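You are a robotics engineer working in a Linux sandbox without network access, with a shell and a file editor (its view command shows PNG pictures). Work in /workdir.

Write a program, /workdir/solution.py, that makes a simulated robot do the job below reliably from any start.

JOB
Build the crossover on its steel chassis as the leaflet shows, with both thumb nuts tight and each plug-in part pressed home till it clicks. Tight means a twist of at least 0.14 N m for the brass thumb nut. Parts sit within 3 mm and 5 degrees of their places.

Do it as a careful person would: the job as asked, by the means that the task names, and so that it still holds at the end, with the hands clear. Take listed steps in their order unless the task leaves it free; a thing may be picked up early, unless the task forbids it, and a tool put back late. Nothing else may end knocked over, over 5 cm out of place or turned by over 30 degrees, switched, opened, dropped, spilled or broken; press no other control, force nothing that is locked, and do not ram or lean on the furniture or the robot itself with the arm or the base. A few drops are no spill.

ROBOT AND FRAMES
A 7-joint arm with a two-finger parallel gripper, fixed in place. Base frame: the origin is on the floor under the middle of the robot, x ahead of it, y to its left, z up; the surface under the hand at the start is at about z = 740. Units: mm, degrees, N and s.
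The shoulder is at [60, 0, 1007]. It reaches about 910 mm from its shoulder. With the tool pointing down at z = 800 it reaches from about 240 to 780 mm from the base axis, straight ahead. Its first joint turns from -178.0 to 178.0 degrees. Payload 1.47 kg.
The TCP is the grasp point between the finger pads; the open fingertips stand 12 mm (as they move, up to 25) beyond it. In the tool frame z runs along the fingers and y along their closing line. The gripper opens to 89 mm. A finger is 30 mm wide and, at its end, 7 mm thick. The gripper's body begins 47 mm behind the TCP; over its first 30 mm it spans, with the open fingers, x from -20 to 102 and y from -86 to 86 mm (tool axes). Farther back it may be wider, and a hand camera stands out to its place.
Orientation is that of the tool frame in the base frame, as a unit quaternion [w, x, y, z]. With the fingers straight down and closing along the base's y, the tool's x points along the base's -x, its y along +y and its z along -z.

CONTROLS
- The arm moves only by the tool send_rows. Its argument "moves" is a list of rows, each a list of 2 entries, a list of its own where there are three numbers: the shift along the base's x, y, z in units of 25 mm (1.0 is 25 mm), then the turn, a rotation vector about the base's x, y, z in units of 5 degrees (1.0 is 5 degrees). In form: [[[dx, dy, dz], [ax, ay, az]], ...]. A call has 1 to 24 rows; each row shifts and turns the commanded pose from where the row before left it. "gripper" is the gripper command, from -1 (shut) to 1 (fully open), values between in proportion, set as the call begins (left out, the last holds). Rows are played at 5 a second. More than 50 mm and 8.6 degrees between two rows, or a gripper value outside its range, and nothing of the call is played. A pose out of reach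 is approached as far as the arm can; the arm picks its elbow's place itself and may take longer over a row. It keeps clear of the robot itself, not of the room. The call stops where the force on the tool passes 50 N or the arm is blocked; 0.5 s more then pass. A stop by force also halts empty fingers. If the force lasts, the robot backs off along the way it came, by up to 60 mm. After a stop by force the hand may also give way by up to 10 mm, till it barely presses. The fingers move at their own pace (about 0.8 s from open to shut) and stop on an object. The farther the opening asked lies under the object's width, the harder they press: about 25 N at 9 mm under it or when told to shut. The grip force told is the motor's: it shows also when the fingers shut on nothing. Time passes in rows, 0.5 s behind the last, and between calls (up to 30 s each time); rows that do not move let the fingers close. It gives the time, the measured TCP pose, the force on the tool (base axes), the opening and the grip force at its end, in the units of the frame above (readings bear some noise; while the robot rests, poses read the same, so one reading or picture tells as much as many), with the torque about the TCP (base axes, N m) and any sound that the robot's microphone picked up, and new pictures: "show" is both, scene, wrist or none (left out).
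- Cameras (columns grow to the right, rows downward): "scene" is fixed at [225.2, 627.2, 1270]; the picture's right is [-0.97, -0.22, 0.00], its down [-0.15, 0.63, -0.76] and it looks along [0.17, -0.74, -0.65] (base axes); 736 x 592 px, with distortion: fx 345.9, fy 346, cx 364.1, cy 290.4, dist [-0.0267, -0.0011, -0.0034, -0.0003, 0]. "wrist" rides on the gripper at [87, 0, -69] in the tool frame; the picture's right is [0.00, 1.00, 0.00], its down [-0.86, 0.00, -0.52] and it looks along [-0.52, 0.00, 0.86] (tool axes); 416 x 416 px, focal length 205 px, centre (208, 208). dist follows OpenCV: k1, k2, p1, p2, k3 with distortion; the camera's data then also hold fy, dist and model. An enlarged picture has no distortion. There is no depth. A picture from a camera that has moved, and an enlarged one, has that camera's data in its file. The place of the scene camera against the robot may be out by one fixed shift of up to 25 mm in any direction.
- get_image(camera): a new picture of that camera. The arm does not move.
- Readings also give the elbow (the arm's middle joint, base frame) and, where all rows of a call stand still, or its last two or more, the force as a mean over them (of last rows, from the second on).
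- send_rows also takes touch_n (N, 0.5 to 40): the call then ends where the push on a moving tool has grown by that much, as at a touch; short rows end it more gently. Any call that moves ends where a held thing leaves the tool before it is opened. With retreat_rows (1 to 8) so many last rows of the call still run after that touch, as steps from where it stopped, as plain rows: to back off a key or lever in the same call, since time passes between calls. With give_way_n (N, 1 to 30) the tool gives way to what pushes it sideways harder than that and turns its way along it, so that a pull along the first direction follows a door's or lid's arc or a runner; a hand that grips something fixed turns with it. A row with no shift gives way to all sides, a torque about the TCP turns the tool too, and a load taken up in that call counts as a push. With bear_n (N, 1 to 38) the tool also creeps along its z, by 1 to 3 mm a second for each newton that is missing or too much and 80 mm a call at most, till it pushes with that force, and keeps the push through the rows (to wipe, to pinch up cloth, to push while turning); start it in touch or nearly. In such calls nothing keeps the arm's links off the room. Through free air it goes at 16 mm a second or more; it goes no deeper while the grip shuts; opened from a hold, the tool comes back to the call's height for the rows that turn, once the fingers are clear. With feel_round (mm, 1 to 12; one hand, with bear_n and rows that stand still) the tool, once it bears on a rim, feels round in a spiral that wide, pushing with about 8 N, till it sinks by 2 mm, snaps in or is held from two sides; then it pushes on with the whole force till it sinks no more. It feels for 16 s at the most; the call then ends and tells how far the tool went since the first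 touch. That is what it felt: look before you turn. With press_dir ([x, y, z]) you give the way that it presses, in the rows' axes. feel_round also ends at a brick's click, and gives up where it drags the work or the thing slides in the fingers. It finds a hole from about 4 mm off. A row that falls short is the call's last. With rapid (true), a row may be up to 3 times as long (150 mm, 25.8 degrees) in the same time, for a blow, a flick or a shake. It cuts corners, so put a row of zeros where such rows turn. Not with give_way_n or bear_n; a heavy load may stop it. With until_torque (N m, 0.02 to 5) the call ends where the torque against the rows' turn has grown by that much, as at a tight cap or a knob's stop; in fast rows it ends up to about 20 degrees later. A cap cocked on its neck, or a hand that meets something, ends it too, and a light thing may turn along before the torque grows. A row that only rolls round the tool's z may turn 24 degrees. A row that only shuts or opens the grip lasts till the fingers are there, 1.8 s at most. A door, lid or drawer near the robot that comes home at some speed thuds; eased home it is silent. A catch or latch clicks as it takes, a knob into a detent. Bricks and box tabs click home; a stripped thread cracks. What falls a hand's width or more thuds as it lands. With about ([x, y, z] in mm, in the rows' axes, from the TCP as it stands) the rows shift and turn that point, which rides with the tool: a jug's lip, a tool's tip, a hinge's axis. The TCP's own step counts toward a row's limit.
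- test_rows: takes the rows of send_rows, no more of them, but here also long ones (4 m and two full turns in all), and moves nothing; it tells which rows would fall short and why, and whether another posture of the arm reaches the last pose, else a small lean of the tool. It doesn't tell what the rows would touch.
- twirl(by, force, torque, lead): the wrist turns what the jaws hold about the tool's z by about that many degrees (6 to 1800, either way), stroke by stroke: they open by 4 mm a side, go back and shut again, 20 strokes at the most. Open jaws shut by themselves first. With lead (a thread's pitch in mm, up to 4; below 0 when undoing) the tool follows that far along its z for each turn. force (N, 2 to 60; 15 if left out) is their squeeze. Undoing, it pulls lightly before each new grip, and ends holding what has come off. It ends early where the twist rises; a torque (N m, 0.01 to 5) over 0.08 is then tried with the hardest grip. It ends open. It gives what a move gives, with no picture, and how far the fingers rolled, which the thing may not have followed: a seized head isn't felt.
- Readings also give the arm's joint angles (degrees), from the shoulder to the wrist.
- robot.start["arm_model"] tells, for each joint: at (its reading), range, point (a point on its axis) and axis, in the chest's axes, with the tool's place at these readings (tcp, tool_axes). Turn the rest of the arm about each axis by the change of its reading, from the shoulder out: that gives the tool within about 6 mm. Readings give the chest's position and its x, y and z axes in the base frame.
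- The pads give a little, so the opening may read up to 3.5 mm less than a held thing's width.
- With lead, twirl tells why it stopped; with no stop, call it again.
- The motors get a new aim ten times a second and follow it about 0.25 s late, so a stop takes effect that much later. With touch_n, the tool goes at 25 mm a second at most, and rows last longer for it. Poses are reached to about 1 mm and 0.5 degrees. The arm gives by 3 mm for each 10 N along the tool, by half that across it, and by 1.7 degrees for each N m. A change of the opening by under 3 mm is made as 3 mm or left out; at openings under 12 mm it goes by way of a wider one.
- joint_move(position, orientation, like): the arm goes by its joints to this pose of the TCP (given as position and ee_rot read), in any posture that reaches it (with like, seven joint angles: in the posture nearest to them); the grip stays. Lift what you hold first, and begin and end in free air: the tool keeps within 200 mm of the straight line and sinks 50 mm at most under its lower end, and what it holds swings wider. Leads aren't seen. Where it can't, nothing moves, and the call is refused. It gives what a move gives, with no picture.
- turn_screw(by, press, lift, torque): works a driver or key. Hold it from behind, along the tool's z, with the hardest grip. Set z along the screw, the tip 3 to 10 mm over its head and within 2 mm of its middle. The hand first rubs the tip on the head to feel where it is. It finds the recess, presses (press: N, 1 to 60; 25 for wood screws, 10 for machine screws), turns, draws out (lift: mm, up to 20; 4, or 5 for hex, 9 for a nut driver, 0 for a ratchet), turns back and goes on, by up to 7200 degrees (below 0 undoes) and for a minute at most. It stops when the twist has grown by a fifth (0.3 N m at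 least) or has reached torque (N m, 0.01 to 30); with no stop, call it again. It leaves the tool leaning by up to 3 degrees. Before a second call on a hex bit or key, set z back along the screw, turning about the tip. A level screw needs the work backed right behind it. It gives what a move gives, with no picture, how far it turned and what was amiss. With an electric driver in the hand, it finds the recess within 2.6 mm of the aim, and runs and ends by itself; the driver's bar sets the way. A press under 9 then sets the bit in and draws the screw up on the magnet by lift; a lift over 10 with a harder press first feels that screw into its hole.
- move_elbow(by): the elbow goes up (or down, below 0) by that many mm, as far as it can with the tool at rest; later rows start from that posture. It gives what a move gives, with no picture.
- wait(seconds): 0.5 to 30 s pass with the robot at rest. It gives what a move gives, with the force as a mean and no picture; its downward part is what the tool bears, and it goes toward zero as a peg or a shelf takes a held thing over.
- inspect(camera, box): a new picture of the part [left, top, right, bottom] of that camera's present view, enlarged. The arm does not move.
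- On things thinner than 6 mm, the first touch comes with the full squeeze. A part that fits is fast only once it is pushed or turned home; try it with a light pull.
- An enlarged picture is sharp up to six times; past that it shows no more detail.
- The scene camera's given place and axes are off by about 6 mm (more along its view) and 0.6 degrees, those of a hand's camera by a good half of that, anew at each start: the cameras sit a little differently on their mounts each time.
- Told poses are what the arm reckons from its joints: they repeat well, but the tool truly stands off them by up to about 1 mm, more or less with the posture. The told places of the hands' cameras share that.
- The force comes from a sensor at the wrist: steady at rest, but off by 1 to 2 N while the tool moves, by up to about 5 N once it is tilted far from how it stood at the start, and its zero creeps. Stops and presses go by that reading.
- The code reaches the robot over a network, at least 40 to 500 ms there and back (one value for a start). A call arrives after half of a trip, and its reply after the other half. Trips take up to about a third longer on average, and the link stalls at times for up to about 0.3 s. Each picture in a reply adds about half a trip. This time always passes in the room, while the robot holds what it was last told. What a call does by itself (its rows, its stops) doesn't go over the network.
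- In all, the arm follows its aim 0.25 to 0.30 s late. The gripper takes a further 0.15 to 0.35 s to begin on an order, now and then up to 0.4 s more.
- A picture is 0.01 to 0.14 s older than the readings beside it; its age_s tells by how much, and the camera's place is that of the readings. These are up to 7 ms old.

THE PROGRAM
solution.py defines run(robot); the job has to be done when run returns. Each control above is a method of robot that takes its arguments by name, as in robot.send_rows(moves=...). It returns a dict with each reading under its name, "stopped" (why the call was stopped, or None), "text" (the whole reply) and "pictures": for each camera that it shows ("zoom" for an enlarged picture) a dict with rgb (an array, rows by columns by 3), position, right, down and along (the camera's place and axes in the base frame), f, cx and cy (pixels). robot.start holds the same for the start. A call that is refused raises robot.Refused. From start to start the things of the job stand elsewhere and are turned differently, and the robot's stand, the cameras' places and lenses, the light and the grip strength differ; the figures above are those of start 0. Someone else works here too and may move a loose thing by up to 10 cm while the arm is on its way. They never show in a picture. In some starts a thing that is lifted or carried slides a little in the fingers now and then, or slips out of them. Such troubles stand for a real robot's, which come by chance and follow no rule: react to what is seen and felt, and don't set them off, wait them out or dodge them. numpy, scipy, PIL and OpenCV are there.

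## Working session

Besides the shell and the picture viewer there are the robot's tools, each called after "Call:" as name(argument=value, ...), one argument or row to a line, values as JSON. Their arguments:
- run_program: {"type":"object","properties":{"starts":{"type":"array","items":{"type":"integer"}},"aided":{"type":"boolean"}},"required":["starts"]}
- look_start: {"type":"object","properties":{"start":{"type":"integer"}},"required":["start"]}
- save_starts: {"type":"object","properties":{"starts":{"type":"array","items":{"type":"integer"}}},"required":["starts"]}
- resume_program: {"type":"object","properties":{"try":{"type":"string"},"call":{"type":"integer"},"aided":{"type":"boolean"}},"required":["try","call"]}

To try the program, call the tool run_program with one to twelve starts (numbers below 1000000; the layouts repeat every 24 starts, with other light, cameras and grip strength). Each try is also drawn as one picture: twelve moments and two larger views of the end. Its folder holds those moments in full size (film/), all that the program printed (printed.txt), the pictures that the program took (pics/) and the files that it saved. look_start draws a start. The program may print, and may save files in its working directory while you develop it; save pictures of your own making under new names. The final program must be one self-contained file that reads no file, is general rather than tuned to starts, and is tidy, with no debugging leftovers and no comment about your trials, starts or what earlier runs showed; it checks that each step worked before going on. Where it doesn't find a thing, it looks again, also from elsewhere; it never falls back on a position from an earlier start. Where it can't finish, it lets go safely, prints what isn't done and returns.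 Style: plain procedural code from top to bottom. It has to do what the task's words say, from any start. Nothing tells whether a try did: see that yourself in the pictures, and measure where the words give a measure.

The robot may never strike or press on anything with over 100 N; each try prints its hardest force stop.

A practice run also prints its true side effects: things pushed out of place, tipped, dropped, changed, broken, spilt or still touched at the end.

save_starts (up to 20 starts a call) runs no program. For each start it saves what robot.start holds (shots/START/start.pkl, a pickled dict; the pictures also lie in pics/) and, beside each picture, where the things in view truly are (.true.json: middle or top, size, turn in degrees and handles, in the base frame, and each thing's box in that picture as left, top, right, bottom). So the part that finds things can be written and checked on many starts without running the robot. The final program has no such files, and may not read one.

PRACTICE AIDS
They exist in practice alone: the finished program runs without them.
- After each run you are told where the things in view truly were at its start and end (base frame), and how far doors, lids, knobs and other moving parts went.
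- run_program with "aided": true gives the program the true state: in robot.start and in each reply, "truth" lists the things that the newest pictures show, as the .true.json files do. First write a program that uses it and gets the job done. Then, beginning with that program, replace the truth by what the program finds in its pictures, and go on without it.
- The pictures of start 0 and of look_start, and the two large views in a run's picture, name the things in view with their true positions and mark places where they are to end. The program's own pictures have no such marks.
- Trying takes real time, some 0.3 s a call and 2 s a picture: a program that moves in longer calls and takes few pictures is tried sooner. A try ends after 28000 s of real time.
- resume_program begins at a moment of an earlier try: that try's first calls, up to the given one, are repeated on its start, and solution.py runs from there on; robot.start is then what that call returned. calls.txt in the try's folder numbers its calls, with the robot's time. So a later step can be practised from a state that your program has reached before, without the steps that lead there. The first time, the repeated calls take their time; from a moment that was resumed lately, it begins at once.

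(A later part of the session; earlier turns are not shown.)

```bash
cd /workdir; wc -l src/*.py; cat src/a_geom.py src/b_models.py src/c_fit.py
```

```text
  114 src/a_geom.py
  148 src/b_models.py
  175 src/c_fit.py
  276 src/d_arm.py
  197 src/e_survey.py
  244 src/f_look.py
  159 src/g_plan.py
  290 src/h_act.py
  156 src/i_job.py
 1759 total
"""Builds the loudspeaker crossover on its chassis, in the order of the leaflet."""
import functools
import itertools
from types import SimpleNamespace

import cv2
import numpy as np
from scipy.spatial.transform import Rotation

# ---------------------------------------------------------------- geometry
# Poses are 4 x 4 matrices; lengths are mm, angles degrees.

X, Y, Z = np.eye(3)


def unit(v):
    v = np.asarray(v, float)
    return v / np.maximum(np.linalg.norm(v, axis=-1, keepdims=True), 1e-9)


def turn(axis, degrees):
    return Rotation.from_rotvec(unit(axis) * np.radians(degrees)).as_matrix()


def pose(p=(0, 0, 0), R=np.eye(3)):
    T = np.eye(4)
    T[:3, :3], T[:3, 3] = R, p
    return T


def inverse(T):
    return pose(-T[:3, :3].T @ T[:3, 3], T[:3, :3].T)


def apply(T, points):
    return np.asarray(points, float) @ T[:3, :3].T + T[:3, 3]


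def shifted(T, shift):
    return pose(T[:3, 3] + shift, T[:3, :3])


def rotvec(R):
    return Rotation.from_matrix(R).as_rotvec()


def nudged(T, step):
    """T shifted by step[:3] and turned about its own origin by step[3:] (radians)."""
    return pose(T[:3, 3] + step[:3], Rotation.from_rotvec(step[3:]).as_matrix() @ T[:3, :3])


def angle(a, b):
    return float(np.degrees(np.arccos(np.clip(unit(a) @ unit(b), -1, 1))))


def swing(a, b):
    """The least turn that takes the direction a to b."""
    return turn(np.cross(a, b), angle(a, b))


def heading(v):
    return float(np.degrees(np.arctan2(v[1], v[0])))


def compass(length, count=8):
    return [turn(Z, a) @ X * length for a in np.arange(count) * 360 / count]


def wrap(degrees):
    return (degrees + 180) % 360 - 180


def block(middle, size, is_round=False):
    """A solid: a box, or a cylinder along z."""
    return pose(middle), np.array(size, float) / 2, is_round


def placed(T, solids):
    return [(T @ S, half, is_round) for S, half, is_round in solids]


def underside(solids):
    """The height of the lowest point of some solids."""
    return min(S[2, 3] - (half[0] * np.hypot(*S[2, :2]) + half[2] * abs(S[2, 2]) if is_round else np.abs(S[2, :3]) @ half)
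               for S, half, is_round in solids)


def distance(solids, points):
    """Signed distance from each point to the nearest of the solids."""
    nearest = np.full(len(points), 1e3)
    for S, half, is_round in solids:
        q = np.abs((points - S[:3, 3]) @ S[:3, :3])
        if is_round:
            q = np.stack([np.hypot(q[:, 0], q[:, 1]) - half[0], q[:, 2] - half[2]], 1)
        else:
            q = q - half
        gap = np.linalg.norm(np.maximum(q, 0), axis=1) + np.minimum(q.max(1), 0)
        nearest = np.minimum(nearest, gap)
    return nearest


def hidden(solids, eye, points):
    """Which of the points lie behind one of the solids as seen from the eye."""
    behind = np.zeros(len(points), bool)
    for S, half, is_round in solids:
        o, d = (eye - S[:3, 3]) @ S[:3, :3], (points - eye) @ S[:3, :3] + 1e-9
        a, b = (-half - o) / d, (half - o) / d
        enter, leave = np.minimum(a, b).max(1), np.maximum(a, b).min(1)
        if is_round:
            dd, od = (d[:, :2] ** 2).sum(1), d[:, :2] @ o[:2]
            root = np.sqrt(np.maximum(od ** 2 - dd * (o[:2] @ o[:2] - half[0] ** 2), 0))
            enter, leave = np.maximum(enter, (-od - root) / dd), np.minimum(leave, (root - od) / dd)
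        behind |= (np.minimum(leave, 1) - np.maximum(enter, 0)) * np.linalg.norm(d, axis=1) > 1.0
    return behind

# ---------------------------------------------------------------- what the things look like
# An edge is a row of sample points: place, direction, and the normals of the two faces that meet.

def line_edge(a, b, face1, face2, gap):
    a, b = np.array(a, float), np.array(b, float)
    n = max(2, int(np.linalg.norm(b - a) / gap))
    return np.array([[a + (b - a) * (i + 0.5) / n, unit(b - a), face1, face2] for i in range(n)])


def ring_edge(x, y, z, diameter, up=1, wall=1, gap=2.0):
    """A rim of a cylinder (wall=1), or of a hole or mark (wall=0), on a top (up=1) or bottom (-1)."""
    n = max(12, int(np.pi * diameter / gap))
    rows = []
    for a in np.arange(n) * 2 * np.pi / n:
        out = np.array([np.cos(a), np.sin(a), 0])
        rows.append([out * diameter / 2 + (x, y, z), np.cross(Z, out), up * Z, out if wall else up * Z])
    return np.array(rows)


def frame_edge(x, y, z, length, width, up=1, wall=1, gap=2.0, inset=0.5):
    """The same for the four sides of a rectangle, left out near its corners."""
    rows = []
    for out, along, reach, run in ((X, Y, length, width), (Y, X, width, length)):
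        for side in (-1, 1):
            middle, arm = out * side * reach / 2 + (x, y, z), along * (run / 2 - inset)
            rows.append(line_edge(middle - arm, middle + arm, up * Z, out * side if wall else up * Z, gap))
    return np.concatenate(rows)


def box_edges(length, width, height, gap=2.0):
    rows = [frame_edge(0, 0, up * height / 2, length, width, up, gap=gap, inset=1.5) for up in (-1, 1)]
    for sx, sy in itertools.product((-1, 1), repeat=2):
        corner = np.array([sx * length / 2, sy * width / 2, 0])
        rows.append(line_edge(corner - Z * (height / 2 - 1.5), corner + Z * (height / 2 - 1.5), sx * X, sy * Y, gap))
    return rows


def model(edges, solids, tubes=(), **more):
    """Tubes (x, y, lower z, upper z, diameter) are round walls, whose outline depends on the view.
    A thing that is picked up has a grip: the one of its solids that the fingers close on."""
    return SimpleNamespace(edges=np.concatenate(edges), solids=solids, tubes=tubes, **more)


def squarest(shape, way):
    """The normal of a thing's faces that is nearest to a direction in its own frame."""
    if shape.is_round and abs(way[2]) < 0.7:
        return unit(way * (1, 1, 0))
    return max(Z, -Z, *([] if shape.is_round else [X, -X, Y, -Y]), key=lambda normal: normal @ way)


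PINS = [(-105, -60), (105, -60), (105, 60), (-105, 60)]
STUDS = {'large coil': (-70, 25, 48), 'small coil': (75, -22, 43)}     # place and height over the plate
SOCKETS = {'blue can': (30, 44), 'black can': (74, 40), 'yellow capacitor': (-16, 45), 'red capacitor': (24, -45),
           'white resistor': (-72, -24), 'grey resistor': (-68, -55), 'terminal plug': (-20, -45)}
PRINTED = ('yellow capacitor', 'red capacitor', 'white resistor', 'grey resistor')
MAT, PLATE, PIN, SPACER, BOARD, SOCKET = 8, 11, 22, 12, 4, 5      # heights
HANDLE = (44, 16, 20)      # the block in the middle of the board
PITCH, THREAD, TIGHT = 1.0, 6.1, 0.2      # a nut's lead, how far it runs down, and its torque in N m


def round_part(diameter, height, bore=0.0, chamfer=0.0):
    edges = [ring_edge(0, 0, up * (height - chamfer) / 2, diameter - chamfer / 3, up) for up in (-1, 1)]
    if bore:
        edges += [ring_edge(0, 0, up * height / 2, bore, up, wall=0, gap=1.0) for up in (-1, 1)]
    size = np.array([diameter, diameter, height], float)
    return model(edges, [block((0, 0, 0), size, True)], [(0, 0, -height / 2, height / 2, diameter)],
                 size=size, is_round=True, grip=0)


def thumb_nut():
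    """A knurled head on a short neck, which goes down."""
    edges = [ring_edge(0, 0, 6.5, 21.6), ring_edge(0, 0, -3.5, 21.6, -1), ring_edge(0, 0, -6.5, 14, -1)]
    edges += [ring_edge(0, 0, up * 6.5, 6.4, up, wall=0, gap=1.0) for up in (-1, 1)]
    solids = [block((0, 0, 1.5), (21.6, 21.6, 10), True), block((0, 0, -5), (14, 14, 3), True)]
    return model(edges, solids, [(0, 0, -3.5, 6.5, 21.6), (0, 0, -7, -3.5, 14)],
                 size=np.array([21.6, 21.6, 13]), is_round=True, grip=0)


def box_part(length, width, height):
    """Its foot is chamfered, so that it looks a little lower than it is."""
    size = np.array([length, width, height], float)
    return model(box_edges(length, width, height - 0.9), [block((0, 0, 0), size)], size=size, is_round=False, grip=0)


def chassis_model():
    """Its origin is the middle of the plate's upper face."""
    edges = [frame_edge(0, 0, 0, 248, 158, gap=7, inset=3)]
    solids, tubes = [block((0, 0, -PLATE / 2), (250, 160, PLATE))], []
    for x, y, height in STUDS.values():
        edges += [ring_edge(x, y, 1.4, 18, -1, gap=1.2), ring_edge(x, y, SPACER - 1, 18, gap=1.2), ring_edge(x, y, height, 4, wall=0)]
        solids += [block((x, y, 5.4), (17.5, 17.5, 10.8), True), block((x, y, height / 2 - 0.5), (5.8, 5.8, height - 1), True)]
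        tubes += [(x, y, 0, SPACER - 1, 18), (x, y, SPACER, height - 3, 6)]
    for x, y in PINS:
        edges += [ring_edge(x, y, 0, 5, -1), ring_edge(x, y, PIN, 2, wall=0)]
        solids.append(block((x, y, PIN / 2 - 0.5), (4.8, 4.8, PIN - 1), True))
        tubes.append((x, y, 0, PIN - 3, 5))
    return model(edges, solids, tubes, size=np.array([250, 160, PLATE]))


def board_model():
    """Its origin is the middle of the upper face."""
    edges = [frame_edge(0, 0, 0, 229.5, 139.7, wall=0, gap=5, inset=4), frame_edge(0, 0, HANDLE[2], 43.4, 15, wall=0, gap=4)]
    edges += [ring_edge(x, y, 0, 6.1, wall=0) for x, y in PINS]
    edges += [ring_edge(x, y, 0, 7, wall=0) for x, y, _ in STUDS.values()]
    tracks = [(-35, 18, 50, 4.2), (50, 14, 70, 4.2), (40, -22, 46, 4.2), (-35, -20, 4.2, 36), (4, -26, 4.2, 36), (50, 29, 4.2, 30)]
    edges += [frame_edge(x, y, 0.2, length, width, wall=0, gap=4) for x, y, length, width in tracks]
    solids = [block((0, 0, -BOARD / 2), (230, 140, BOARD)), block((0, 0, HANDLE[2] / 2), HANDLE)]
    for name, (x, y) in SOCKETS.items():
        length, width, _ = MODELS[name].size
        if MODELS[name].is_round:
            edges += [ring_edge(x, y, SOCKET - 0.2, length + more, wall=0) for more in (0.5, 6.9)]
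            continue
        edges.append(frame_edge(x, y, 0.5, length - 1.5, width - 1.5, wall=0))
        for side in (-1, 1):
            solids += [block((x, y + side * (width / 2 + 2), SOCKET / 2), (length + 7, 3, SOCKET)),
                       block((x + side * (length / 2 + 2), y, SOCKET / 2), (3, width, SOCKET))]
    return model(edges, solids, size=np.array([230, 140, BOARD]), is_round=False, grip=1)


def mat_model(length, width, sticks=()):
    """Its origin is the middle of the upper face, which is grey-blue inside a wooden rim."""
    edges = [frame_edge(0, 0, 0, length - 8, width - 8, wall=0, gap=5, inset=8)]
    edges += [frame_edge(x, 40, 12, 10, 160, wall=0, gap=5) for x in sticks]
    solids = [block((0, 0, -MAT / 2), (length, width, MAT))] + [block((x, 40, 6), (10, 160, 12)) for x in sticks]
    return model(edges, solids, size=np.array([length, width, MAT]))


MODELS = {'spacer': round_part(16, 12, 5.8), 'nut': thumb_nut(),
          'large coil': round_part(52, 24, 7.2), 'small coil': round_part(40, 19, 7.2),
          'blue can': round_part(26, 40, chamfer=1.4), 'black can': round_part(20, 32, chamfer=1.4),
          'yellow capacitor': box_part(36, 18, 28), 'red capacitor': box_part(28, 15, 24),
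          'white resistor': box_part(46, 13, 19), 'grey resistor': box_part(34, 13, 19),
          'terminal plug': box_part(24, 17, 21), 'chassis': chassis_model(),
          'parts mat': mat_model(240, 240), 'board rest': mat_model(260, 240, (-40, 40))}
MODELS['board'] = board_model()


# Colours against that of the bench's wood, as logarithms: red over green, green over blue, and
# brightness; then how far each may stray.
NEUTRAL, BLUE_GREY = ((-0.14, -0.21, 0.3), (0.035, 0.04, 0.6)), ((-0.21, -0.25, 0.0), (0.035, 0.04, 0.5))
WHITE = ((-0.135, -0.165, 0.45), (0.04, 0.045, 0.35))
TONES = {'wood': ((0, 0, 0), (0.05, 0.06, 0.35)), 'chassis': NEUTRAL, 'parts mat': BLUE_GREY, 'board rest': BLUE_GREY,
         'board': ((-0.42, 0.07, -0.4), (0.17, 0.13, 0.6)), 'large coil': WHITE, 'small coil': WHITE, 'white resistor': WHITE,
         'spacer': ((-0.11, -0.12, 0.35), (0.04, 0.045, 0.35)), 'nut': ((0.07, 0.5, -0.3), (0.12, 0.22, 1.0)),
         'blue can': ((-0.5, -0.65, -0.4), (0.22, 0.2, 0.8)), 'black can': ((-0.13, -0.22, -1.2), (0.08, 0.08, 0.55)),
         'yellow capacitor': ((0.02, 0.9, 0.2), (0.11, 0.4, 0.5)), 'red capacitor': ((0.75, -0.15, -0.6), (0.4, 0.14, 0.8)),
         'grey resistor': ((-0.16, -0.22, -0.25), (0.025, 0.03, 0.35)), 'terminal plug': ((0.45, 0.5, -0.2), (0.2, 0.3, 0.6))}

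# ---------------------------------------------------------------- fitting models to pictures

def project(view, points):
    c = (points - view.T[:3, 3]) @ view.T[:3, :3]
    return c[..., :2] / np.maximum(c[..., 2:], 1e-3) * view.f + view.centre


def sample(image, pixels):
    pixels = np.float32(pixels).reshape(len(pixels), -1, 2)
    return cv2.remap(image, pixels, None, cv2.INTER_LINEAR, borderMode=cv2.BORDER_REPLICATE)


def in_picture(view, pixels, border=3):
    return ((pixels > border) & (pixels < np.array(view.rgb.shape[1::-1]) - 1 - border)).all(-1)


def outline(shape, T, view, others=()):
    """The edge points that a view shows of a thing: places, pixels and unit normals in the picture."""
    eye = apply(inverse(T), view.T[:3, 3])
    edges = shape.edges
    to_eye = unit(eye - edges[:, 0])
    edges = edges[np.maximum((edges[:, 2] * to_eye).sum(1), (edges[:, 3] * to_eye).sum(1)) > 0.08]
    points, along = [edges[:, 0]], [edges[:, 1]]
    for x, y, low, high, diameter in shape.tubes:
        flat = (eye - (x, y, 0)) * (1, 1, 0)
        if np.linalg.norm(flat) > diameter + 0.25 * abs(eye[2]):
            heights = np.arange(low + 1, high - 0.5, 2.0)[:, None]
            for side in (-1, 1):
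                out = turn(Z, side * np.degrees(np.arccos(diameter / 2 / np.linalg.norm(flat)))) @ unit(flat)
                points.append(out * diameter / 2 + (x, y, 0) + heights * Z)
                along.append(np.tile(Z, (len(heights), 1)))
    points, along = np.concatenate(points), np.concatenate(along) @ T[:3, :3].T
    shown = ~hidden(shape.solids, eye, points) if len(shape.solids) > 1 else np.ones(len(points), bool)
    points = apply(T, points)
    pixels = project(view, points)
    shown &= in_picture(view, pixels)
    shown[shown] = ~hidden(others, view.T[:3, 3], points[shown])
    shown[shown] = sample(view.masked, pixels[shown])[:, 0] == 0 if shown.any() else []
    way = unit(project(view, points + 0.1 * along) - pixels)
    return points[shown], pixels[shown], np.stack([-way[:, 1], way[:, 0]], 1)[shown]


def find_edges(view, pixels, normals, reach):
    """Looks along each normal for the likeliest edge; gives its offset in pixels and its quality."""
    steps = np.arange(-np.ceil(reach) - 2, np.ceil(reach) + 2.1)
    lines = pixels[:, None] + steps[None, :, None] * normals[:, None]
    gx, gy = sample(view.gx, lines), sample(view.gy, lines)
    nx, ny = normals[:, None, 0:1], normals[:, None, 1:2]
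    across = np.linalg.norm(gx * nx + gy * ny, axis=2)
    aside = np.linalg.norm(gx * ny - gy * nx, axis=2)
    left, mid, right = across[:, :-2], across[:, 1:-1], across[:, 2:]
    offset = steps[1:-1] + np.clip(0.5 * (right - left) / np.maximum(2 * mid - left - right, 1e-6), -0.5, 0.5)
    clean = np.maximum(mid - aside[:, 1:-1], 0) ** 2
    quality = clean / (clean + view.grain ** 2) * ((mid >= left) & (mid >= right))
    best = np.argmax(quality * np.exp(-(offset / reach) ** 2) * mid ** 0.2, axis=1)
    rows = np.arange(len(pixels))
    return offset[rows, best], quality[rows, best]


def edge_equations(shape, T, view, reach, others):
    """For each edge point: where it is, which way a shift shows, the shift seen (mm), and a weight."""
    points, pixels, normals = outline(shape, T, view, others)
    if len(points) < 4:
        return np.zeros((0, 3)), np.zeros((0, 3)), np.zeros(0), np.zeros(0)
    c = (points - view.T[:3, 3]) @ view.T[:3, :3]
    scale = c[:, 2] / view.f
    reach = max(reach, 1.3 * np.median(scale))
    offset, quality = find_edges(view, pixels, normals, reach / np.median(scale))
    ways = np.c_[normals, -(normals * c[:, :2]).sum(1) / c[:, 2]] @ view.T[:3, :3].T
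    shift = offset * scale
    return points, ways, shift, quality / (1 + (2 * shift / reach) ** 2) ** 2


def fit(shape, T, views, reaches=(4, 3, 2, 1.4, 1, 0.7, 0.5), slack=(5, 5, 5, 20, 20, 20), others=()):
    """Moves a model onto the edges in the views; slack tells how far it may be off, in mm and degrees.
    Gives the pose and the share of the model's edges that the pictures bear out."""
    stiffness = 0.5 / np.r_[slack[:3], np.radians(slack[3:])] ** 2
    gone, support = np.zeros(6), 0.0
    for reach in reaches:
        found = [edge_equations(shape, T, view, reach, others) for view in views]
        points, ways, shift, weight = (np.concatenate(part) for part in zip(*found))
        if len(points) < 8:
            return T, 0.0
        J = np.c_[ways, np.cross(points - T[:3, 3], ways)]
        H = (J.T * weight) @ J
        step = np.linalg.solve(H * (1 + 0.01 * np.eye(6)) + np.diag(stiffness), J.T @ (weight * shift) - stiffness * gone)
        T, gone, support = nudged(T, step), gone + step, weight.mean()
    return T, support


def polish(shape, T, views, slack, others):
    """Fits a large thing again from all round a pose, so that it does not stay caught on the wrong edges."""
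    best = fit(shape, T, views, (4, 3, 2, 1.4, 1, 0.8, 0.8), slack, others)
    for _ in range(4 * (best[1] < 0.55)):
        guesses = [shifted(best[0], shift) for shift in compass(3, 6) + [3 * Z, -3 * Z] * (slack[2] > 1)]
        other = max((fit(shape, guess, views, (3, 2, 1.4, 1, 0.8, 0.8), slack, others) for guess in guesses), key=lambda f: f[1])
        if other[1] < best[1] + 0.01:
            break
        best = other
    return best


def attitudes(shape):
    """A coarse choice of all the ways in which a part may lie."""
    if not shape.is_round:
        faces = np.eye(3), turn(X, 90), turn(Y, 90)
        leans = [np.eye(3)] + [turn(axis, by) for axis in (X, Y) for by in (-17, 17)]
        return [turn(Z, yaw) @ lean @ face for face in faces for lean in leans for yaw in range(0, 180, 15)]
    rings = [(0, 1), (20, 6), (42, 10), (68, 16), (90, 24)]
    if len(shape.solids) > 1:
        rings += [(115, 14), (150, 8), (180, 1)]
    return [turn(Z, 360 * i / n) @ turn(Y, tilt) for tilt, n in rings for i in range(n)]


def edge_maps(view, shrink):
    """How strong an edge lies at each pixel of the shrunk picture, for each of eight directions."""
    rgb = cv2.resize(view.rgb, None, fx=shrink, fy=shrink, interpolation=cv2.INTER_AREA)
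    gx, gy = cv2.Sobel(rgb, -1, 1, 0, scale=1 / 8), cv2.Sobel(rgb, -1, 0, 1, scale=1 / 8)
    maps = []
    for a in np.arange(8) * np.pi / 8:
        across = np.linalg.norm(gx * np.cos(a) + gy * np.sin(a), axis=2)
        clean = np.maximum(across - 1.5 * np.linalg.norm(gx * np.sin(a) - gy * np.cos(a), axis=2), 0)
        maps.append(cv2.GaussianBlur(cv2.dilate(np.float32(clean / (clean + 1.5 * view.grain)), np.ones((2, 2))), (0, 0), 0.7))
    return np.array(maps)


def search(shape, views, near, spread, floors, z_slack):
    """Tries a part in every attitude at every place within spread of near, lying at one of the heights floors.
    Gives the likeliest poses, refined, each with its support."""
    steps = np.arange(-spread, spread + 0.1, 1.5)
    moves = np.array([(x, y, z - floors[0]) for x in steps for y in steps for z in floors])
    base, layers = np.r_[near[:2], floors[0] + shape.size.min() / 2], []
    for view in views:
        shrink = min(1.0, 1.3 * np.linalg.norm(view.T[:3, 3] - base) / view.f)
        shifts = np.rint((project(view, base + moves) - project(view, base)) * shrink).astype(int)
        pad = np.abs(shifts).max() + 1
        maps = np.pad(edge_maps(view, shrink), ((0, 0), (pad, pad), (pad, pad)), constant_values=0.2)
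        layers.append((view, shrink, pad, maps, shifts @ (1, maps.shape[2])))
    found = [[] for _ in floors]
    for R in attitudes(shape):
        T, score = pose((*near[:2], floors[0] - underside(placed(pose(R=R), shape.solids))), R), np.zeros(len(moves))
        for view, shrink, pad, maps, shifts in layers:
            _, pixels, normals = (a[::2] for a in outline(shape, T, view))
            if len(pixels) > 4:
                u, v = np.rint((pixels.T + 0.5) * shrink - 0.5).astype(int) + pad
                way = np.rint(np.arctan2(normals[:, 1], normals[:, 0]) * 8 / np.pi).astype(int) % 8
                score += maps.ravel()[np.ravel_multi_index((way, v, u), maps.shape)[:, None] + shifts].mean(0)
        for i, level in enumerate(found):
            best = score[i::len(floors)].argmax() * len(floors) + i
            level.append((score[best], shifted(T, moves[best])))
    return [fit(shape, T, views, (3, 2.5, 2, 1.5, 1.2, 1, 0.7, 0.5, 0.5), (3, 3, z_slack, 20, 20, 20))
            for level in found for _, T in sorted(level, key=lambda f: -f[0])[:8]]


def tone(rgb):
    red, green, blue = np.moveaxis(np.log(rgb + 4.0), -1, 0)
    return np.stack([red - green, green - blue, green], -1)


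def likeness(tones, kind):
    middle, spread = np.float32(TONES[kind])
    return np.exp(-0.5 * (((tones - middle) / spread) ** 2).sum(-1))


def as_view(picture, offset, mount):
    """A picture made ready for fitting; offset and mount correct the camera's told pose."""
    axes = np.array([picture['right'], picture['down'], picture['along']]).T
    told = pose(picture['position'] - offset, Rotation.from_matrix(axes).as_matrix())
    rgb = cv2.GaussianBlur(np.float32(picture['rgb']), (0, 0), 0.8)
    gx, gy = cv2.Sobel(rgb, -1, 1, 0, scale=1 / 8), cv2.Sobel(rgb, -1, 0, 1, scale=1 / 8)
    grain = max(2.0, 3 * float(np.median(np.linalg.norm(gx, axis=2))))
    return SimpleNamespace(told=told, T=told @ mount, f=picture['f'], rgb=rgb, gx=gx, gy=gy, grain=grain,
                           centre=np.array([picture['cx'], picture['cy']]) - 0.5,
                           masked=np.zeros(rgb.shape[:2], np.uint8))
```

```bash
cd /workdir; cat src/d_arm.py src/e_survey.py
```

```text
# ---------------------------------------------------------------- the arm and the hand

class Setback(Exception):
    """Something did not go as planned; the step is tried again from a new look."""


arm = SimpleNamespace()       # the robot, its last readings, its commanded pose and what it holds
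world = SimpleNamespace()     # what is known of the bench

CELL, CORNER = 2.0, np.array([180.0, -640.0])      # maps of the bench, x along their rows
CELLS = np.stack(np.meshgrid(np.arange(420), np.arange(740), indexing='ij'), -1) * CELL + CORNER
OPEN = 88.8
CAMERA = pose((86.7, 0, -69.5), turn(Z, 90) @ turn(X, -31.13))
DOWN = np.diag([1.0, -1.0, -1.0])     # fingers down, camera on the far side
MARGINS = np.array([8, 8, 8, 8, 75, 8, 16])      # kept from the joints' limits


def fingertip(width):
    """How far the fingertips stand beyond the TCP; they swing on 55 mm links."""
    return float(np.sqrt(55 ** 2 - (width / 2 - 9) ** 2) - 30.1)


def finger_solids(width):
    tip, solids = fingertip(width), []
    for side in (-1, 1):
        for low, high, inner, outer, across in ((0, 19, 0, 7, 30), (19, 38, 0, 13, 31), (38, 70, 1, 33, 22)):
            middle = (0, side * (width + inner + outer) / 2, tip - (low + high) / 2)
            solids.append(block(middle, (across, outer - inner, high - low)))
    return solids


def body_solids(width):
    """The linkage, the housing, the wrist, the camera with its bracket, and the cable's plug."""
    return [block((0, 0, -70), (44, max(width + 84, 100), 46)), block((0, 0, -122), (72, 96, 90)), block((0, 0, -230), (90, 90, 126)),
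            block((86, 0, -77), (36, 44, 40)), block((55, 0, -110), (50, 24, 44)), block((-45, 0, -114), (26, 30, 40))]


def skin(solids, gap):
    """Points all over the faces of some boxes."""
    points = []
    for S, half, _ in solids:
        grid = np.stack(np.meshgrid(*(np.linspace(-h, h, int(np.ceil(2 * h / gap)) + 1) for h in half)), -1).reshape(-1, 3)
        points.append(apply(S, grid[np.isclose(np.abs(grid), half).any(1)]))
    return np.concatenate(points)


def forward(joints):
    """The tool's pose, and a point on each joint's axis with that axis."""
    turns = Rotation.from_rotvec(arm.axes * np.radians(joints - arm.rest)[:, None]).as_matrix()
    T, points, axes = np.eye(4), [], []
    for point, axis, R in zip(arm.points, arm.axes, turns):
        points.append(apply(T, point))
        axes.append(T[:3, :3] @ axis)
        T = T @ pose(point - R @ point, R)
    return T @ arm.rest_tool, np.array(points), np.array(axes)


def tool_pose(p, yaw, tilt=0.0):
    """Fingers down with the camera towards the heading yaw; a positive tilt raises the camera."""
    return pose(p, turn(Z, yaw) @ turn(Y, -tilt) @ DOWN)


def bearing(p):
    return heading(p - arm.points[0])


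def radius(p):
    return np.linalg.norm((p - arm.points[0])[..., :2], axis=-1)


def roll_of(T):
    """How far the tool is rolled from the arm's own heading."""
    return wrap(heading(swing(T[:3, 2], -Z) @ T[:3, 0]) - bearing(T[:3, 3]))


def posture(T):
    """Joint angles that reach T with the elbow up and clear of all limits, or None."""
    roll = roll_of(T)
    if abs(roll) > 160 or radius(T[:3, 3] - 247 * T[:3, 2]) > 720:
        return None
    joints, free = np.array([bearing(T[:3, 3]), 30, 0, 90, 0, 60, -roll]), [0, 1, 3, 4, 5, 6]
    for _ in range(30):
        at, points, axes = forward(joints)
        miss = np.r_[T[:3, 3] - at[:3, 3], 300 * rotvec(T[:3, :3] @ at[:3, :3].T)]
        if np.linalg.norm(miss) < 0.5:
            within = (joints > arm.limits[:, 0] + MARGINS) & (joints < arm.limits[:, 1] - MARGINS)
            wrist_free = np.linalg.norm(points[5] - points[1]) < 636 and points[5, 2] > world.table + 105
            return joints if within.all() and wrist_free else None
        J = np.c_[np.cross(axes, at[:3, 3] - points), 300 * axes].T[:, free]
        step = np.degrees(np.linalg.solve(J.T @ J + 100 * np.eye(6), J.T @ miss))
        joints[free] += step * min(1, 20 / np.abs(step).max())
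    return None


def read(reply):
    w, x, y, z = reply['ee_rot']
    arm.T = pose(reply['position'], Rotation.from_quat([x, y, z, w]).as_matrix())
    arm.joints, arm.width = np.array(reply['joint angles']), reply['grip_width']
    arm.force, arm.text = np.array(reply['contact_force']), reply['text']
    return reply


def control(name, **arguments):
    """A call that leaves the tool wherever it comes to rest."""
    try:
        reply = read(getattr(arm.robot, name)(**arguments))
    except arm.robot.Refused as refusal:
        raise Setback(f'{name} was refused: {refusal}')
    arm.aim = arm.T
    return reply


def difference(a, b):
    """The step that nudges the pose a to b."""
    return np.r_[b[:3, 3] - a[:3, 3], rotvec(b[:3, :3] @ a[:3, :3].T)]


def leg(a, b, pace):
    """The rows that lead from a to b."""
    shift, spin = np.split(difference(a, b), 2)
    count = max(1, int(np.ceil(np.linalg.norm(shift) / pace)), int(np.ceil(np.degrees(np.linalg.norm(spin)) / 8.4)))
    return [[(shift / count / 25).tolist(), (np.degrees(spin) / count / 5).tolist()]] * count


def follow(goals, pace=45.0, width=None, **options):
    """Moves through the goals in straight lines, by pace mm a row. Gives why it stopped early, or None."""
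    rows = [row for a, b in zip([arm.aim, *goals], goals) for row in leg(a, b, pace)]
    if width is not None:
        options['gripper'] = float(np.clip(2 * width / OPEN - 1, -1, 1))
    for i in range(0, len(rows), 24):
        stopped = control('send_rows', moves=rows[i:i + 24], **options)['stopped']
        if stopped or 'out of reach' in arm.text:
            return stopped or 'out of reach'
    miss = difference(goals[-1], arm.T)
    arm.aim = nudged(goals[-1], miss * (0.3 if np.linalg.norm(miss[:3]) < 1.5 else 1.0))
    return None


def move(*goals, **options):
    stopped = follow(goals, **options)
    if stopped:
        raise Setback(f'a move was cut short: {stopped}')


def grip(width):
    move(arm.aim, width=width)


@functools.lru_cache(maxsize=None)
def hand_skin(width):
    """Points all over the hand, and the room that each wants beyond what the fingertips need."""
    solids = finger_solids(width) + body_solids(width)
    gaps = [3.5, 5, 8] * 2 + [9] * (len(solids) - 6)
    points = [skin([solid], gap) for solid, gap in zip(solids, gaps)]
    return np.concatenate(points), np.concatenate([np.full(len(p), 0.7 * (gap - 3.5)) for p, gap in zip(points, gaps)])


def clearance(T, width, solids):
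    """How near the hand comes to the bench and to some solids."""
    points, slack = hand_skin(round(width))
    points = apply(T, points)
    low = points[:, 2] < max(world.table + 75, points[:, 2].min() + 1)
    return (np.minimum(distance(solids, points[low]), points[low, 2] - world.table) - slack[low]).min()


def on_map(image, points):
    return sample(image, ((points[..., :2] - CORNER) / CELL)[..., ::-1]).reshape(points.shape[:-1])


def clutter_depths(points):
    """How deep points lie in the clutter round the work, sideways and from above; it may rise steeply."""
    inside = on_map(world.clutter, points) + 4
    return inside, world.table + np.clip(52 + 1.5 * inside, 0, 195) - points[:, 2]


def intrusion(T, width):
    return max(0.0, np.minimum(*clutter_depths(apply(T, hand_skin(round(width))[0][::5]))).max())


def raised(T):
    """T, lifted until the hand, with what it holds, passes over all that stands on the bench."""
    points = hand_skin(40)[0][::5]
    if arm.held:
        points = np.r_[points, apply(arm.hold, arm.held.shape.edges[:, 0])]
    points = apply(T, points)
    inside, under = clutter_depths(points)
    return shifted(T, Z * max(0.0, world.table + 80 - points[:, 2].min(), (under * (inside > -20)).max()))


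def path_to(joints):
    """The tool's poses while all joints turn evenly to these angles."""
    return [forward(between)[0] for between in np.linspace(arm.joints, joints, 11)]


def swing_to(goal):
    """Goes by the joints, which leaves the elbow up; if that is refused, by rows along the same path."""
    joints, (x, y, z, w) = posture(goal), Rotation.from_matrix(goal[:3, :3]).as_quat().tolist()
    try:
        stopped = control('joint_move', position=goal[:3, 3].tolist(), orientation=[w, x, y, z], like=joints.tolist())['stopped']
    except Setback:
        stopped = follow([*path_to(joints)[1:-1], goal])
    if stopped:
        raise Setback(f'a swing was cut short: {stopped}')


def rise(width=None):
    """Lifts the hand clear of everything, and only then sets its opening."""
    if (raised(arm.aim) - arm.aim)[2, 3] > 3:
        move(raised(arm.aim), pace=20)
    if width is not None and abs(width - arm.width) > 2:
        grip(width)


def travel(goal, width=None):
    """Straight up, across and gently down to the goal. On the way across, the arm's own path may sag."""
    rise(width)
    end = raised(goal)
    joints = posture(end)
    if joints is None:
        raise Setback('a place is out of reach')
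    sags = np.array([(raised(T) - T)[2, 3] for T in path_to(joints)])
    for first, last in sorted(itertools.product((0, 15, 35, 60, 100, 160), repeat=2), key=lambda lifts: lifts[0] * 1.1 + lifts[1]):
        if (sags - np.linspace(first, last, len(sags))).max() < 7 and posture(shifted(end, Z * last)) is not None:
            break
    else:
        raise Setback('there is no clear way')
    if first:
        move(shifted(arm.aim, Z * first))
    if first or last or np.abs(joints - arm.joints).max() > 20 or follow([end]):
        swing_to(shifted(end, Z * last))
    if last:
        move(end)
    if (end - goal)[2, 3] > 1:
        move(goal, pace=5, touch_n=8)


def wake(robot):
    described, chest = robot.start['arm_model'], np.array(robot.start['chest position'])
    arm.robot, arm.held, arm.hold, arm.mount = robot, None, None, np.eye(4)
    arm.rest, arm.limits = np.array(described['at']), np.array(described['range'])
    arm.points, arm.axes = np.array(described['point']) + chest, unit(described['axis'])
    arm.rest_tool = pose(described['tcp'] + chest, Rotation.from_matrix(np.array(described['tool_axes']).T).as_matrix())
    read(robot.start)
    arm.aim = arm.T
    world.table, world.clutter = 740.0, np.full(CELLS.shape[:2], -999, np.float32)
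    world.things, world.lost, world.failed_poses, world.kept_free = [], [], [], []
    world.uncovered, world.searches = False, 0
    told = as_view(robot.start['pictures']['wrist'], 0, arm.mount).told
    arm.offset = (told @ inverse(CAMERA) - arm.T)[:3, 3]


def snap(box):
    """An enlarged picture from the wrist camera, with the hand's own outline masked."""
    view = as_view(arm.robot.inspect(camera='wrist', box=[int(round(b)) for b in box])['pictures']['zoom'], arm.offset, arm.mount)
    view.tool, view.width = view.told @ inverse(CAMERA), arm.width
    mask_hand(view)
    return view


def mask_hand(view):
    for solid in finger_solids(view.width) + body_solids(view.width)[:1]:
        corners = project(view, apply(view.tool, skin([solid], 200)))
        cv2.fillConvexPoly(view.masked, cv2.convexHull(np.int32(np.clip(corners, -5000, 5000))), 1)
    grow = 2 * int(view.f * 0.008) + 1
    view.masked = cv2.dilate(view.masked, np.ones((grow, grow), np.uint8))


def snap_at(point, half_size):
    """A picture of what lies within half_size mm of a point."""
    start = arm.robot.start['pictures']['wrist']
    side = start['rgb'].shape[0]
    seen = apply(inverse(arm.T @ CAMERA @ arm.mount), point)
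    half = np.clip(half_size * start['f'] / seen[2], side / 12 + 1, side / 2)
    u, v = np.clip(seen[:2] / seen[2] * start['f'] + (start['cx'], start['cy']), half, side - half)
    return snap((u - half, v - half, u + half, v + half))

# ---------------------------------------------------------------- finding the things on the bench

NEEDED = {'large coil': 1, 'small coil': 1, **dict.fromkeys(SOCKETS, 1), 'nut': 2, 'spacer': 4}
MATS = ('parts mat', 'board rest')
CLEAR = 0.45      # the score above which a find is beyond doubt


def thing(kind, T, score=1.0, support=1.0):
    return SimpleNamespace(kind=kind, shape=MODELS[kind], T=T, score=score, support=support, fitted=False, sure=False, tries=0)


def lose(part):
    """Strikes a part off what is known, and notes where to look for it."""
    world.things = [t for t in world.things if t is not part]
    world.lost.append(part.T[:3, 3])


def loose(*kinds):
    return [t for t in world.things if t.kind in kinds and not t.fitted]


def solids_but(*left_out):
    return [solid for t in world.things if not any(t is other for other in left_out) for solid in placed(t.T, t.shape.solids)]


def cell_points(height):
    return np.dstack([CELLS, np.full(CELLS.shape[:2], height)])


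def from_above(view, height):
    """A view's colours laid out on the map, and where it has any."""
    pixels = project(view, cell_points(height))
    seen = in_picture(view, pixels, 1) & (sample(view.masked, pixels) == 0)
    return sample(view.tones, pixels), seen


def set_tones(view):
    """Takes the colour cast and the exposure out of a view, by the wood in it; glare counts as white."""
    tones = tone(view.rgb) - np.float32([*world.wood, 0])
    wood = np.abs(tones[..., :2]).max(-1) < 0.05
    tones[..., 2] -= np.percentile(tones[wood, 2] if wood.mean() > 0.08 else tones[..., 2], 88) - 0.1
    tones[(view.rgb > (245, 232, 200)).all(-1), :2] = (-0.135, -0.18)
    view.tones = tones


def wood_colour(views):
    """The commonest warm colour."""
    tones = np.concatenate([tone(view.rgb[::3, ::3]).reshape(-1, 3) for view in views])
    counts = np.float32(np.histogram2d(tones[:, 0], tones[:, 1], 60, [(0.05, 0.65), (0.15, 0.75)])[0])
    peak = np.unravel_index(cv2.GaussianBlur(counts, (0, 0), 1.5).argmax(), counts.shape)
    return np.array(peak) * 0.01 + (0.055, 0.155)


def colour_map(layers, kind):
    total = sum(likeness(tones, kind) * seen for tones, seen in layers)
    return np.float32(total / np.maximum(sum(seen.astype(int) for _, seen in layers), 1))


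def peaks(image, apart, count):
    """The highest places of a map, which may be a coarser one."""
    image, found, step = image.copy(), [], len(CELLS) // len(image)
    for _ in range(count):
        i, j = np.unravel_index(image.argmax(), image.shape)
        found.append((float(image[i, j]), CELLS[i * step, j * step]))
        cv2.circle(image, (int(j), int(i)), int(apart / CELL / step), -9.0, -1)
    return found


def oblong(length, width, yaw, cell):
    grid = np.stack(np.meshgrid(*[np.arange(-200, 201, cell)] * 2, indexing='ij'), -1) @ turn(Z, yaw)[:2, :2]
    return np.float32((np.abs(grid) < (length / 2, width / 2)).all(-1))


def footprints(things, margin):
    covered = np.zeros(CELLS.shape[:2], np.uint8)
    for t in things:
        corners = apply(t.T, np.array(list(itertools.product((-1, 1), repeat=3))) * (t.shape.size / 2 + margin))
        cv2.fillConvexPoly(covered, cv2.convexHull(np.int32(np.rint((corners[:, 1::-1] - CORNER[::-1]) / CELL))), 1)
    return covered > 0


def find_plate(kind, views, layers, known):
    """Finds one of the large flat things as an oblong of its colour, then by its edges; the known things hide it."""
    shape, others, guesses = MODELS[kind], [solid for t in known for solid in placed(t.T, t.shape.solids)], []
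    height = world.table + (20 if kind == 'board' else shape.size[2])
    colour = (colour_map(layers, kind) * ~footprints(known, 0))[::2, ::2]
    for yaw in range(0, 180, 4):
        inner = oblong(*shape.size[:2], yaw, 2 * CELL)
        border = oblong(*shape.size[:2] + 20, yaw, 2 * CELL) - inner
        match = cv2.filter2D(colour, -1, inner / inner.sum() - 0.6 * border / border.sum(), borderType=cv2.BORDER_CONSTANT)
        guesses += [(score, place, yaw) for score, place in peaks(match, 100, 2)]
    guesses.sort(key=lambda guess: -guess[0])
    leans, slack = [np.eye(3)], (9, 9, 0.3, 0.02, 0.02, 5)
    if kind == 'board':
        leans, slack = leans + [turn(axis, by) for axis in (X, Y) for by in (-7, 7)], (9, 9, 9, 5, 5, 5)
    tried, best = [], thing(kind, None, 0.0)
    for score, place, yaw in guesses:
        if len(tried) == 4 or score * 0.6 < best.score:
            break
        if all(np.linalg.norm(place - p) > 25 or abs(wrap(2 * (yaw - y))) > 12 for p, y in tried):
            tried.append((place, yaw))
            near = views_of(views, np.r_[place, height], 4, -20)
            for flip, lean in itertools.product((0, 180), leans):
                T = pose((*place, height), lean @ turn(Z, yaw + flip))
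                T, support = fit(shape, T, near, (12, 9, 6, 4, 3, 2, 1.5, 1.2, 1.2), slack, others)
                if support * score > best.score:
                    best = thing(kind, T, support * score)
    if best.T is None:
        raise Setback(f'the {kind} is not to be seen')
    return best


def views_of(views, point, most, border):
    shown = [view for view in views if in_picture(view, project(view, point), border)]
    return sorted(shown, key=lambda view: np.linalg.norm(view.T[:3, 3] - point))[:most]


def room_round(taken):
    """Maps how far each place lies from what is taken; inside it, below 0."""
    outside, inside = (cv2.distanceTransform(np.uint8(mask), cv2.DIST_L2, 3) for mask in (~taken, taken))
    return (outside - inside) * CELL


def map_clutter(layers):
    """Maps how far each place lies inside (above 0) or outside whatever is neither bench nor part of the job."""
    wood = np.max([likeness(tones, 'wood') * seen for tones, seen in layers], 0) > 0.3
    wood = cv2.morphologyEx(np.uint8(wood), cv2.MORPH_OPEN, np.ones((7, 7), np.uint8))
    _, patch, stats, _ = cv2.connectedComponentsWithStats(wood | footprints([t for t in world.things if t.kind not in NEEDED], 10))
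    bench = np.uint8(patch == 1 + stats[1:, cv2.CC_STAT_AREA].argmax())
    world.clutter = -room_round(cv2.morphologyEx(1 - bench, cv2.MORPH_OPEN, np.ones((37, 37), np.uint8)) > 0)


def floors_near(point):
    """The heights at which something near a point may lie."""
    floors, covered = [world.table], world.table
    for t in world.things:
        if t.kind not in NEEDED:
            local = apply(inverse(t.T), point) * (1, 1, 0)
            within, height = (t.shape.size / 2 - np.abs(local))[:2].min(), apply(t.T, local)[2]
            floors += [height] * bool(within > -15)
            covered = max(covered, height * (within > 12))
    return sorted({round(height) for height in floors if height >= covered})


def colour_match(kind, T, views):
    shape = MODELS[kind]
    points = apply(T, [np.array(p) * shape.size * 0.26 for p in itertools.product((-1, 0, 1), repeat=3)])
    shares = [likeness(sample(view.tones, project(view, points))[:, 0], kind).mean() for view in views]
    return float(np.max(shares) + np.mean(shares)) / 2


def sunk(part):
    """How deep a part would lie inside the bench or the large things, where it seems to be."""
    points = apply(part.T, part.shape.edges[:, 0])
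    plates = [solid for t in world.things if t.kind not in NEEDED for solid in placed(t.T, t.shape.solids[:1])]
    return -min(distance(plates, points).min(), points[:, 2].min() - world.table)


def recognise(kind, views, near, spread, z_slack):
    """The likeliest pose of a part near a place, scored by its edges and its colour."""
    fits = search(MODELS[kind], views, near, spread, floors_near(near), z_slack)
    parts = [thing(kind, T, support * colour_match(kind, T, views) ** 0.5, support) for T, support in fits]
    return max(parts, key=lambda part: part.score - 0.1 * max(sunk(part) - 2, 0))


def blobs(kind, layers, allowed, count):
    """Where there are patches of a part's colour and size."""
    blur, strength = np.sort(MODELS[kind].size)[1:].mean() / 3.2 / CELL, []
    for tones, seen in layers:
        colour = likeness(tones, kind) * seen
        strength.append((cv2.GaussianBlur(colour, (0, 0), blur) - cv2.GaussianBlur(colour, (0, 0), 2.2 * blur)) * seen)
    return peaks(np.max(strength, 0) * allowed, 20, count)


def stands_free(part, others):
    """Whether a part lies clear of the other parts and of the chassis's pins and studs."""
    core = apply(part.T, [np.array(p) * part.shape.size * 0.2 for p in itertools.product((-1, 1), repeat=3)])
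    others = [t for t in others if t.kind in (*NEEDED, 'chassis')]
    return distance([s for t in others for s in placed(t.T, t.shape.solids[t.kind == 'chassis':])], core).min() > 0


def find_parts(wanted, views, left_out):
    """What may be loose parts, the likeliest first; wanted tells how many of each kind, left_out where not to look."""
    layers, found = [from_above(view, world.table + 15) for view in views], []
    allowed = ~left_out & (world.clutter < -8) & (radius(cell_points(0)) < 860)
    for kind, count in wanted.items():
        for strength, place in blobs(kind, layers, allowed, count + 6):
            same = [t for t in found if t.kind == kind]
            if strength < 0.04 or sum(t.score > CLEAR for t in same) == count:
                break
            point = np.r_[place, world.table + 15]
            part = recognise(kind, views_of(views, point, 2, 12) or views_of(views, point, 1, -5), point, 10.5, 0.25)
            part.score *= min(1, strength / 0.25)
            if part.score > 0.15 - 0.03 * min(world.searches, 3) and stands_free(part, world.things + same):
                found.append(part)
    return sorted(found, key=lambda t: -t.score)
```

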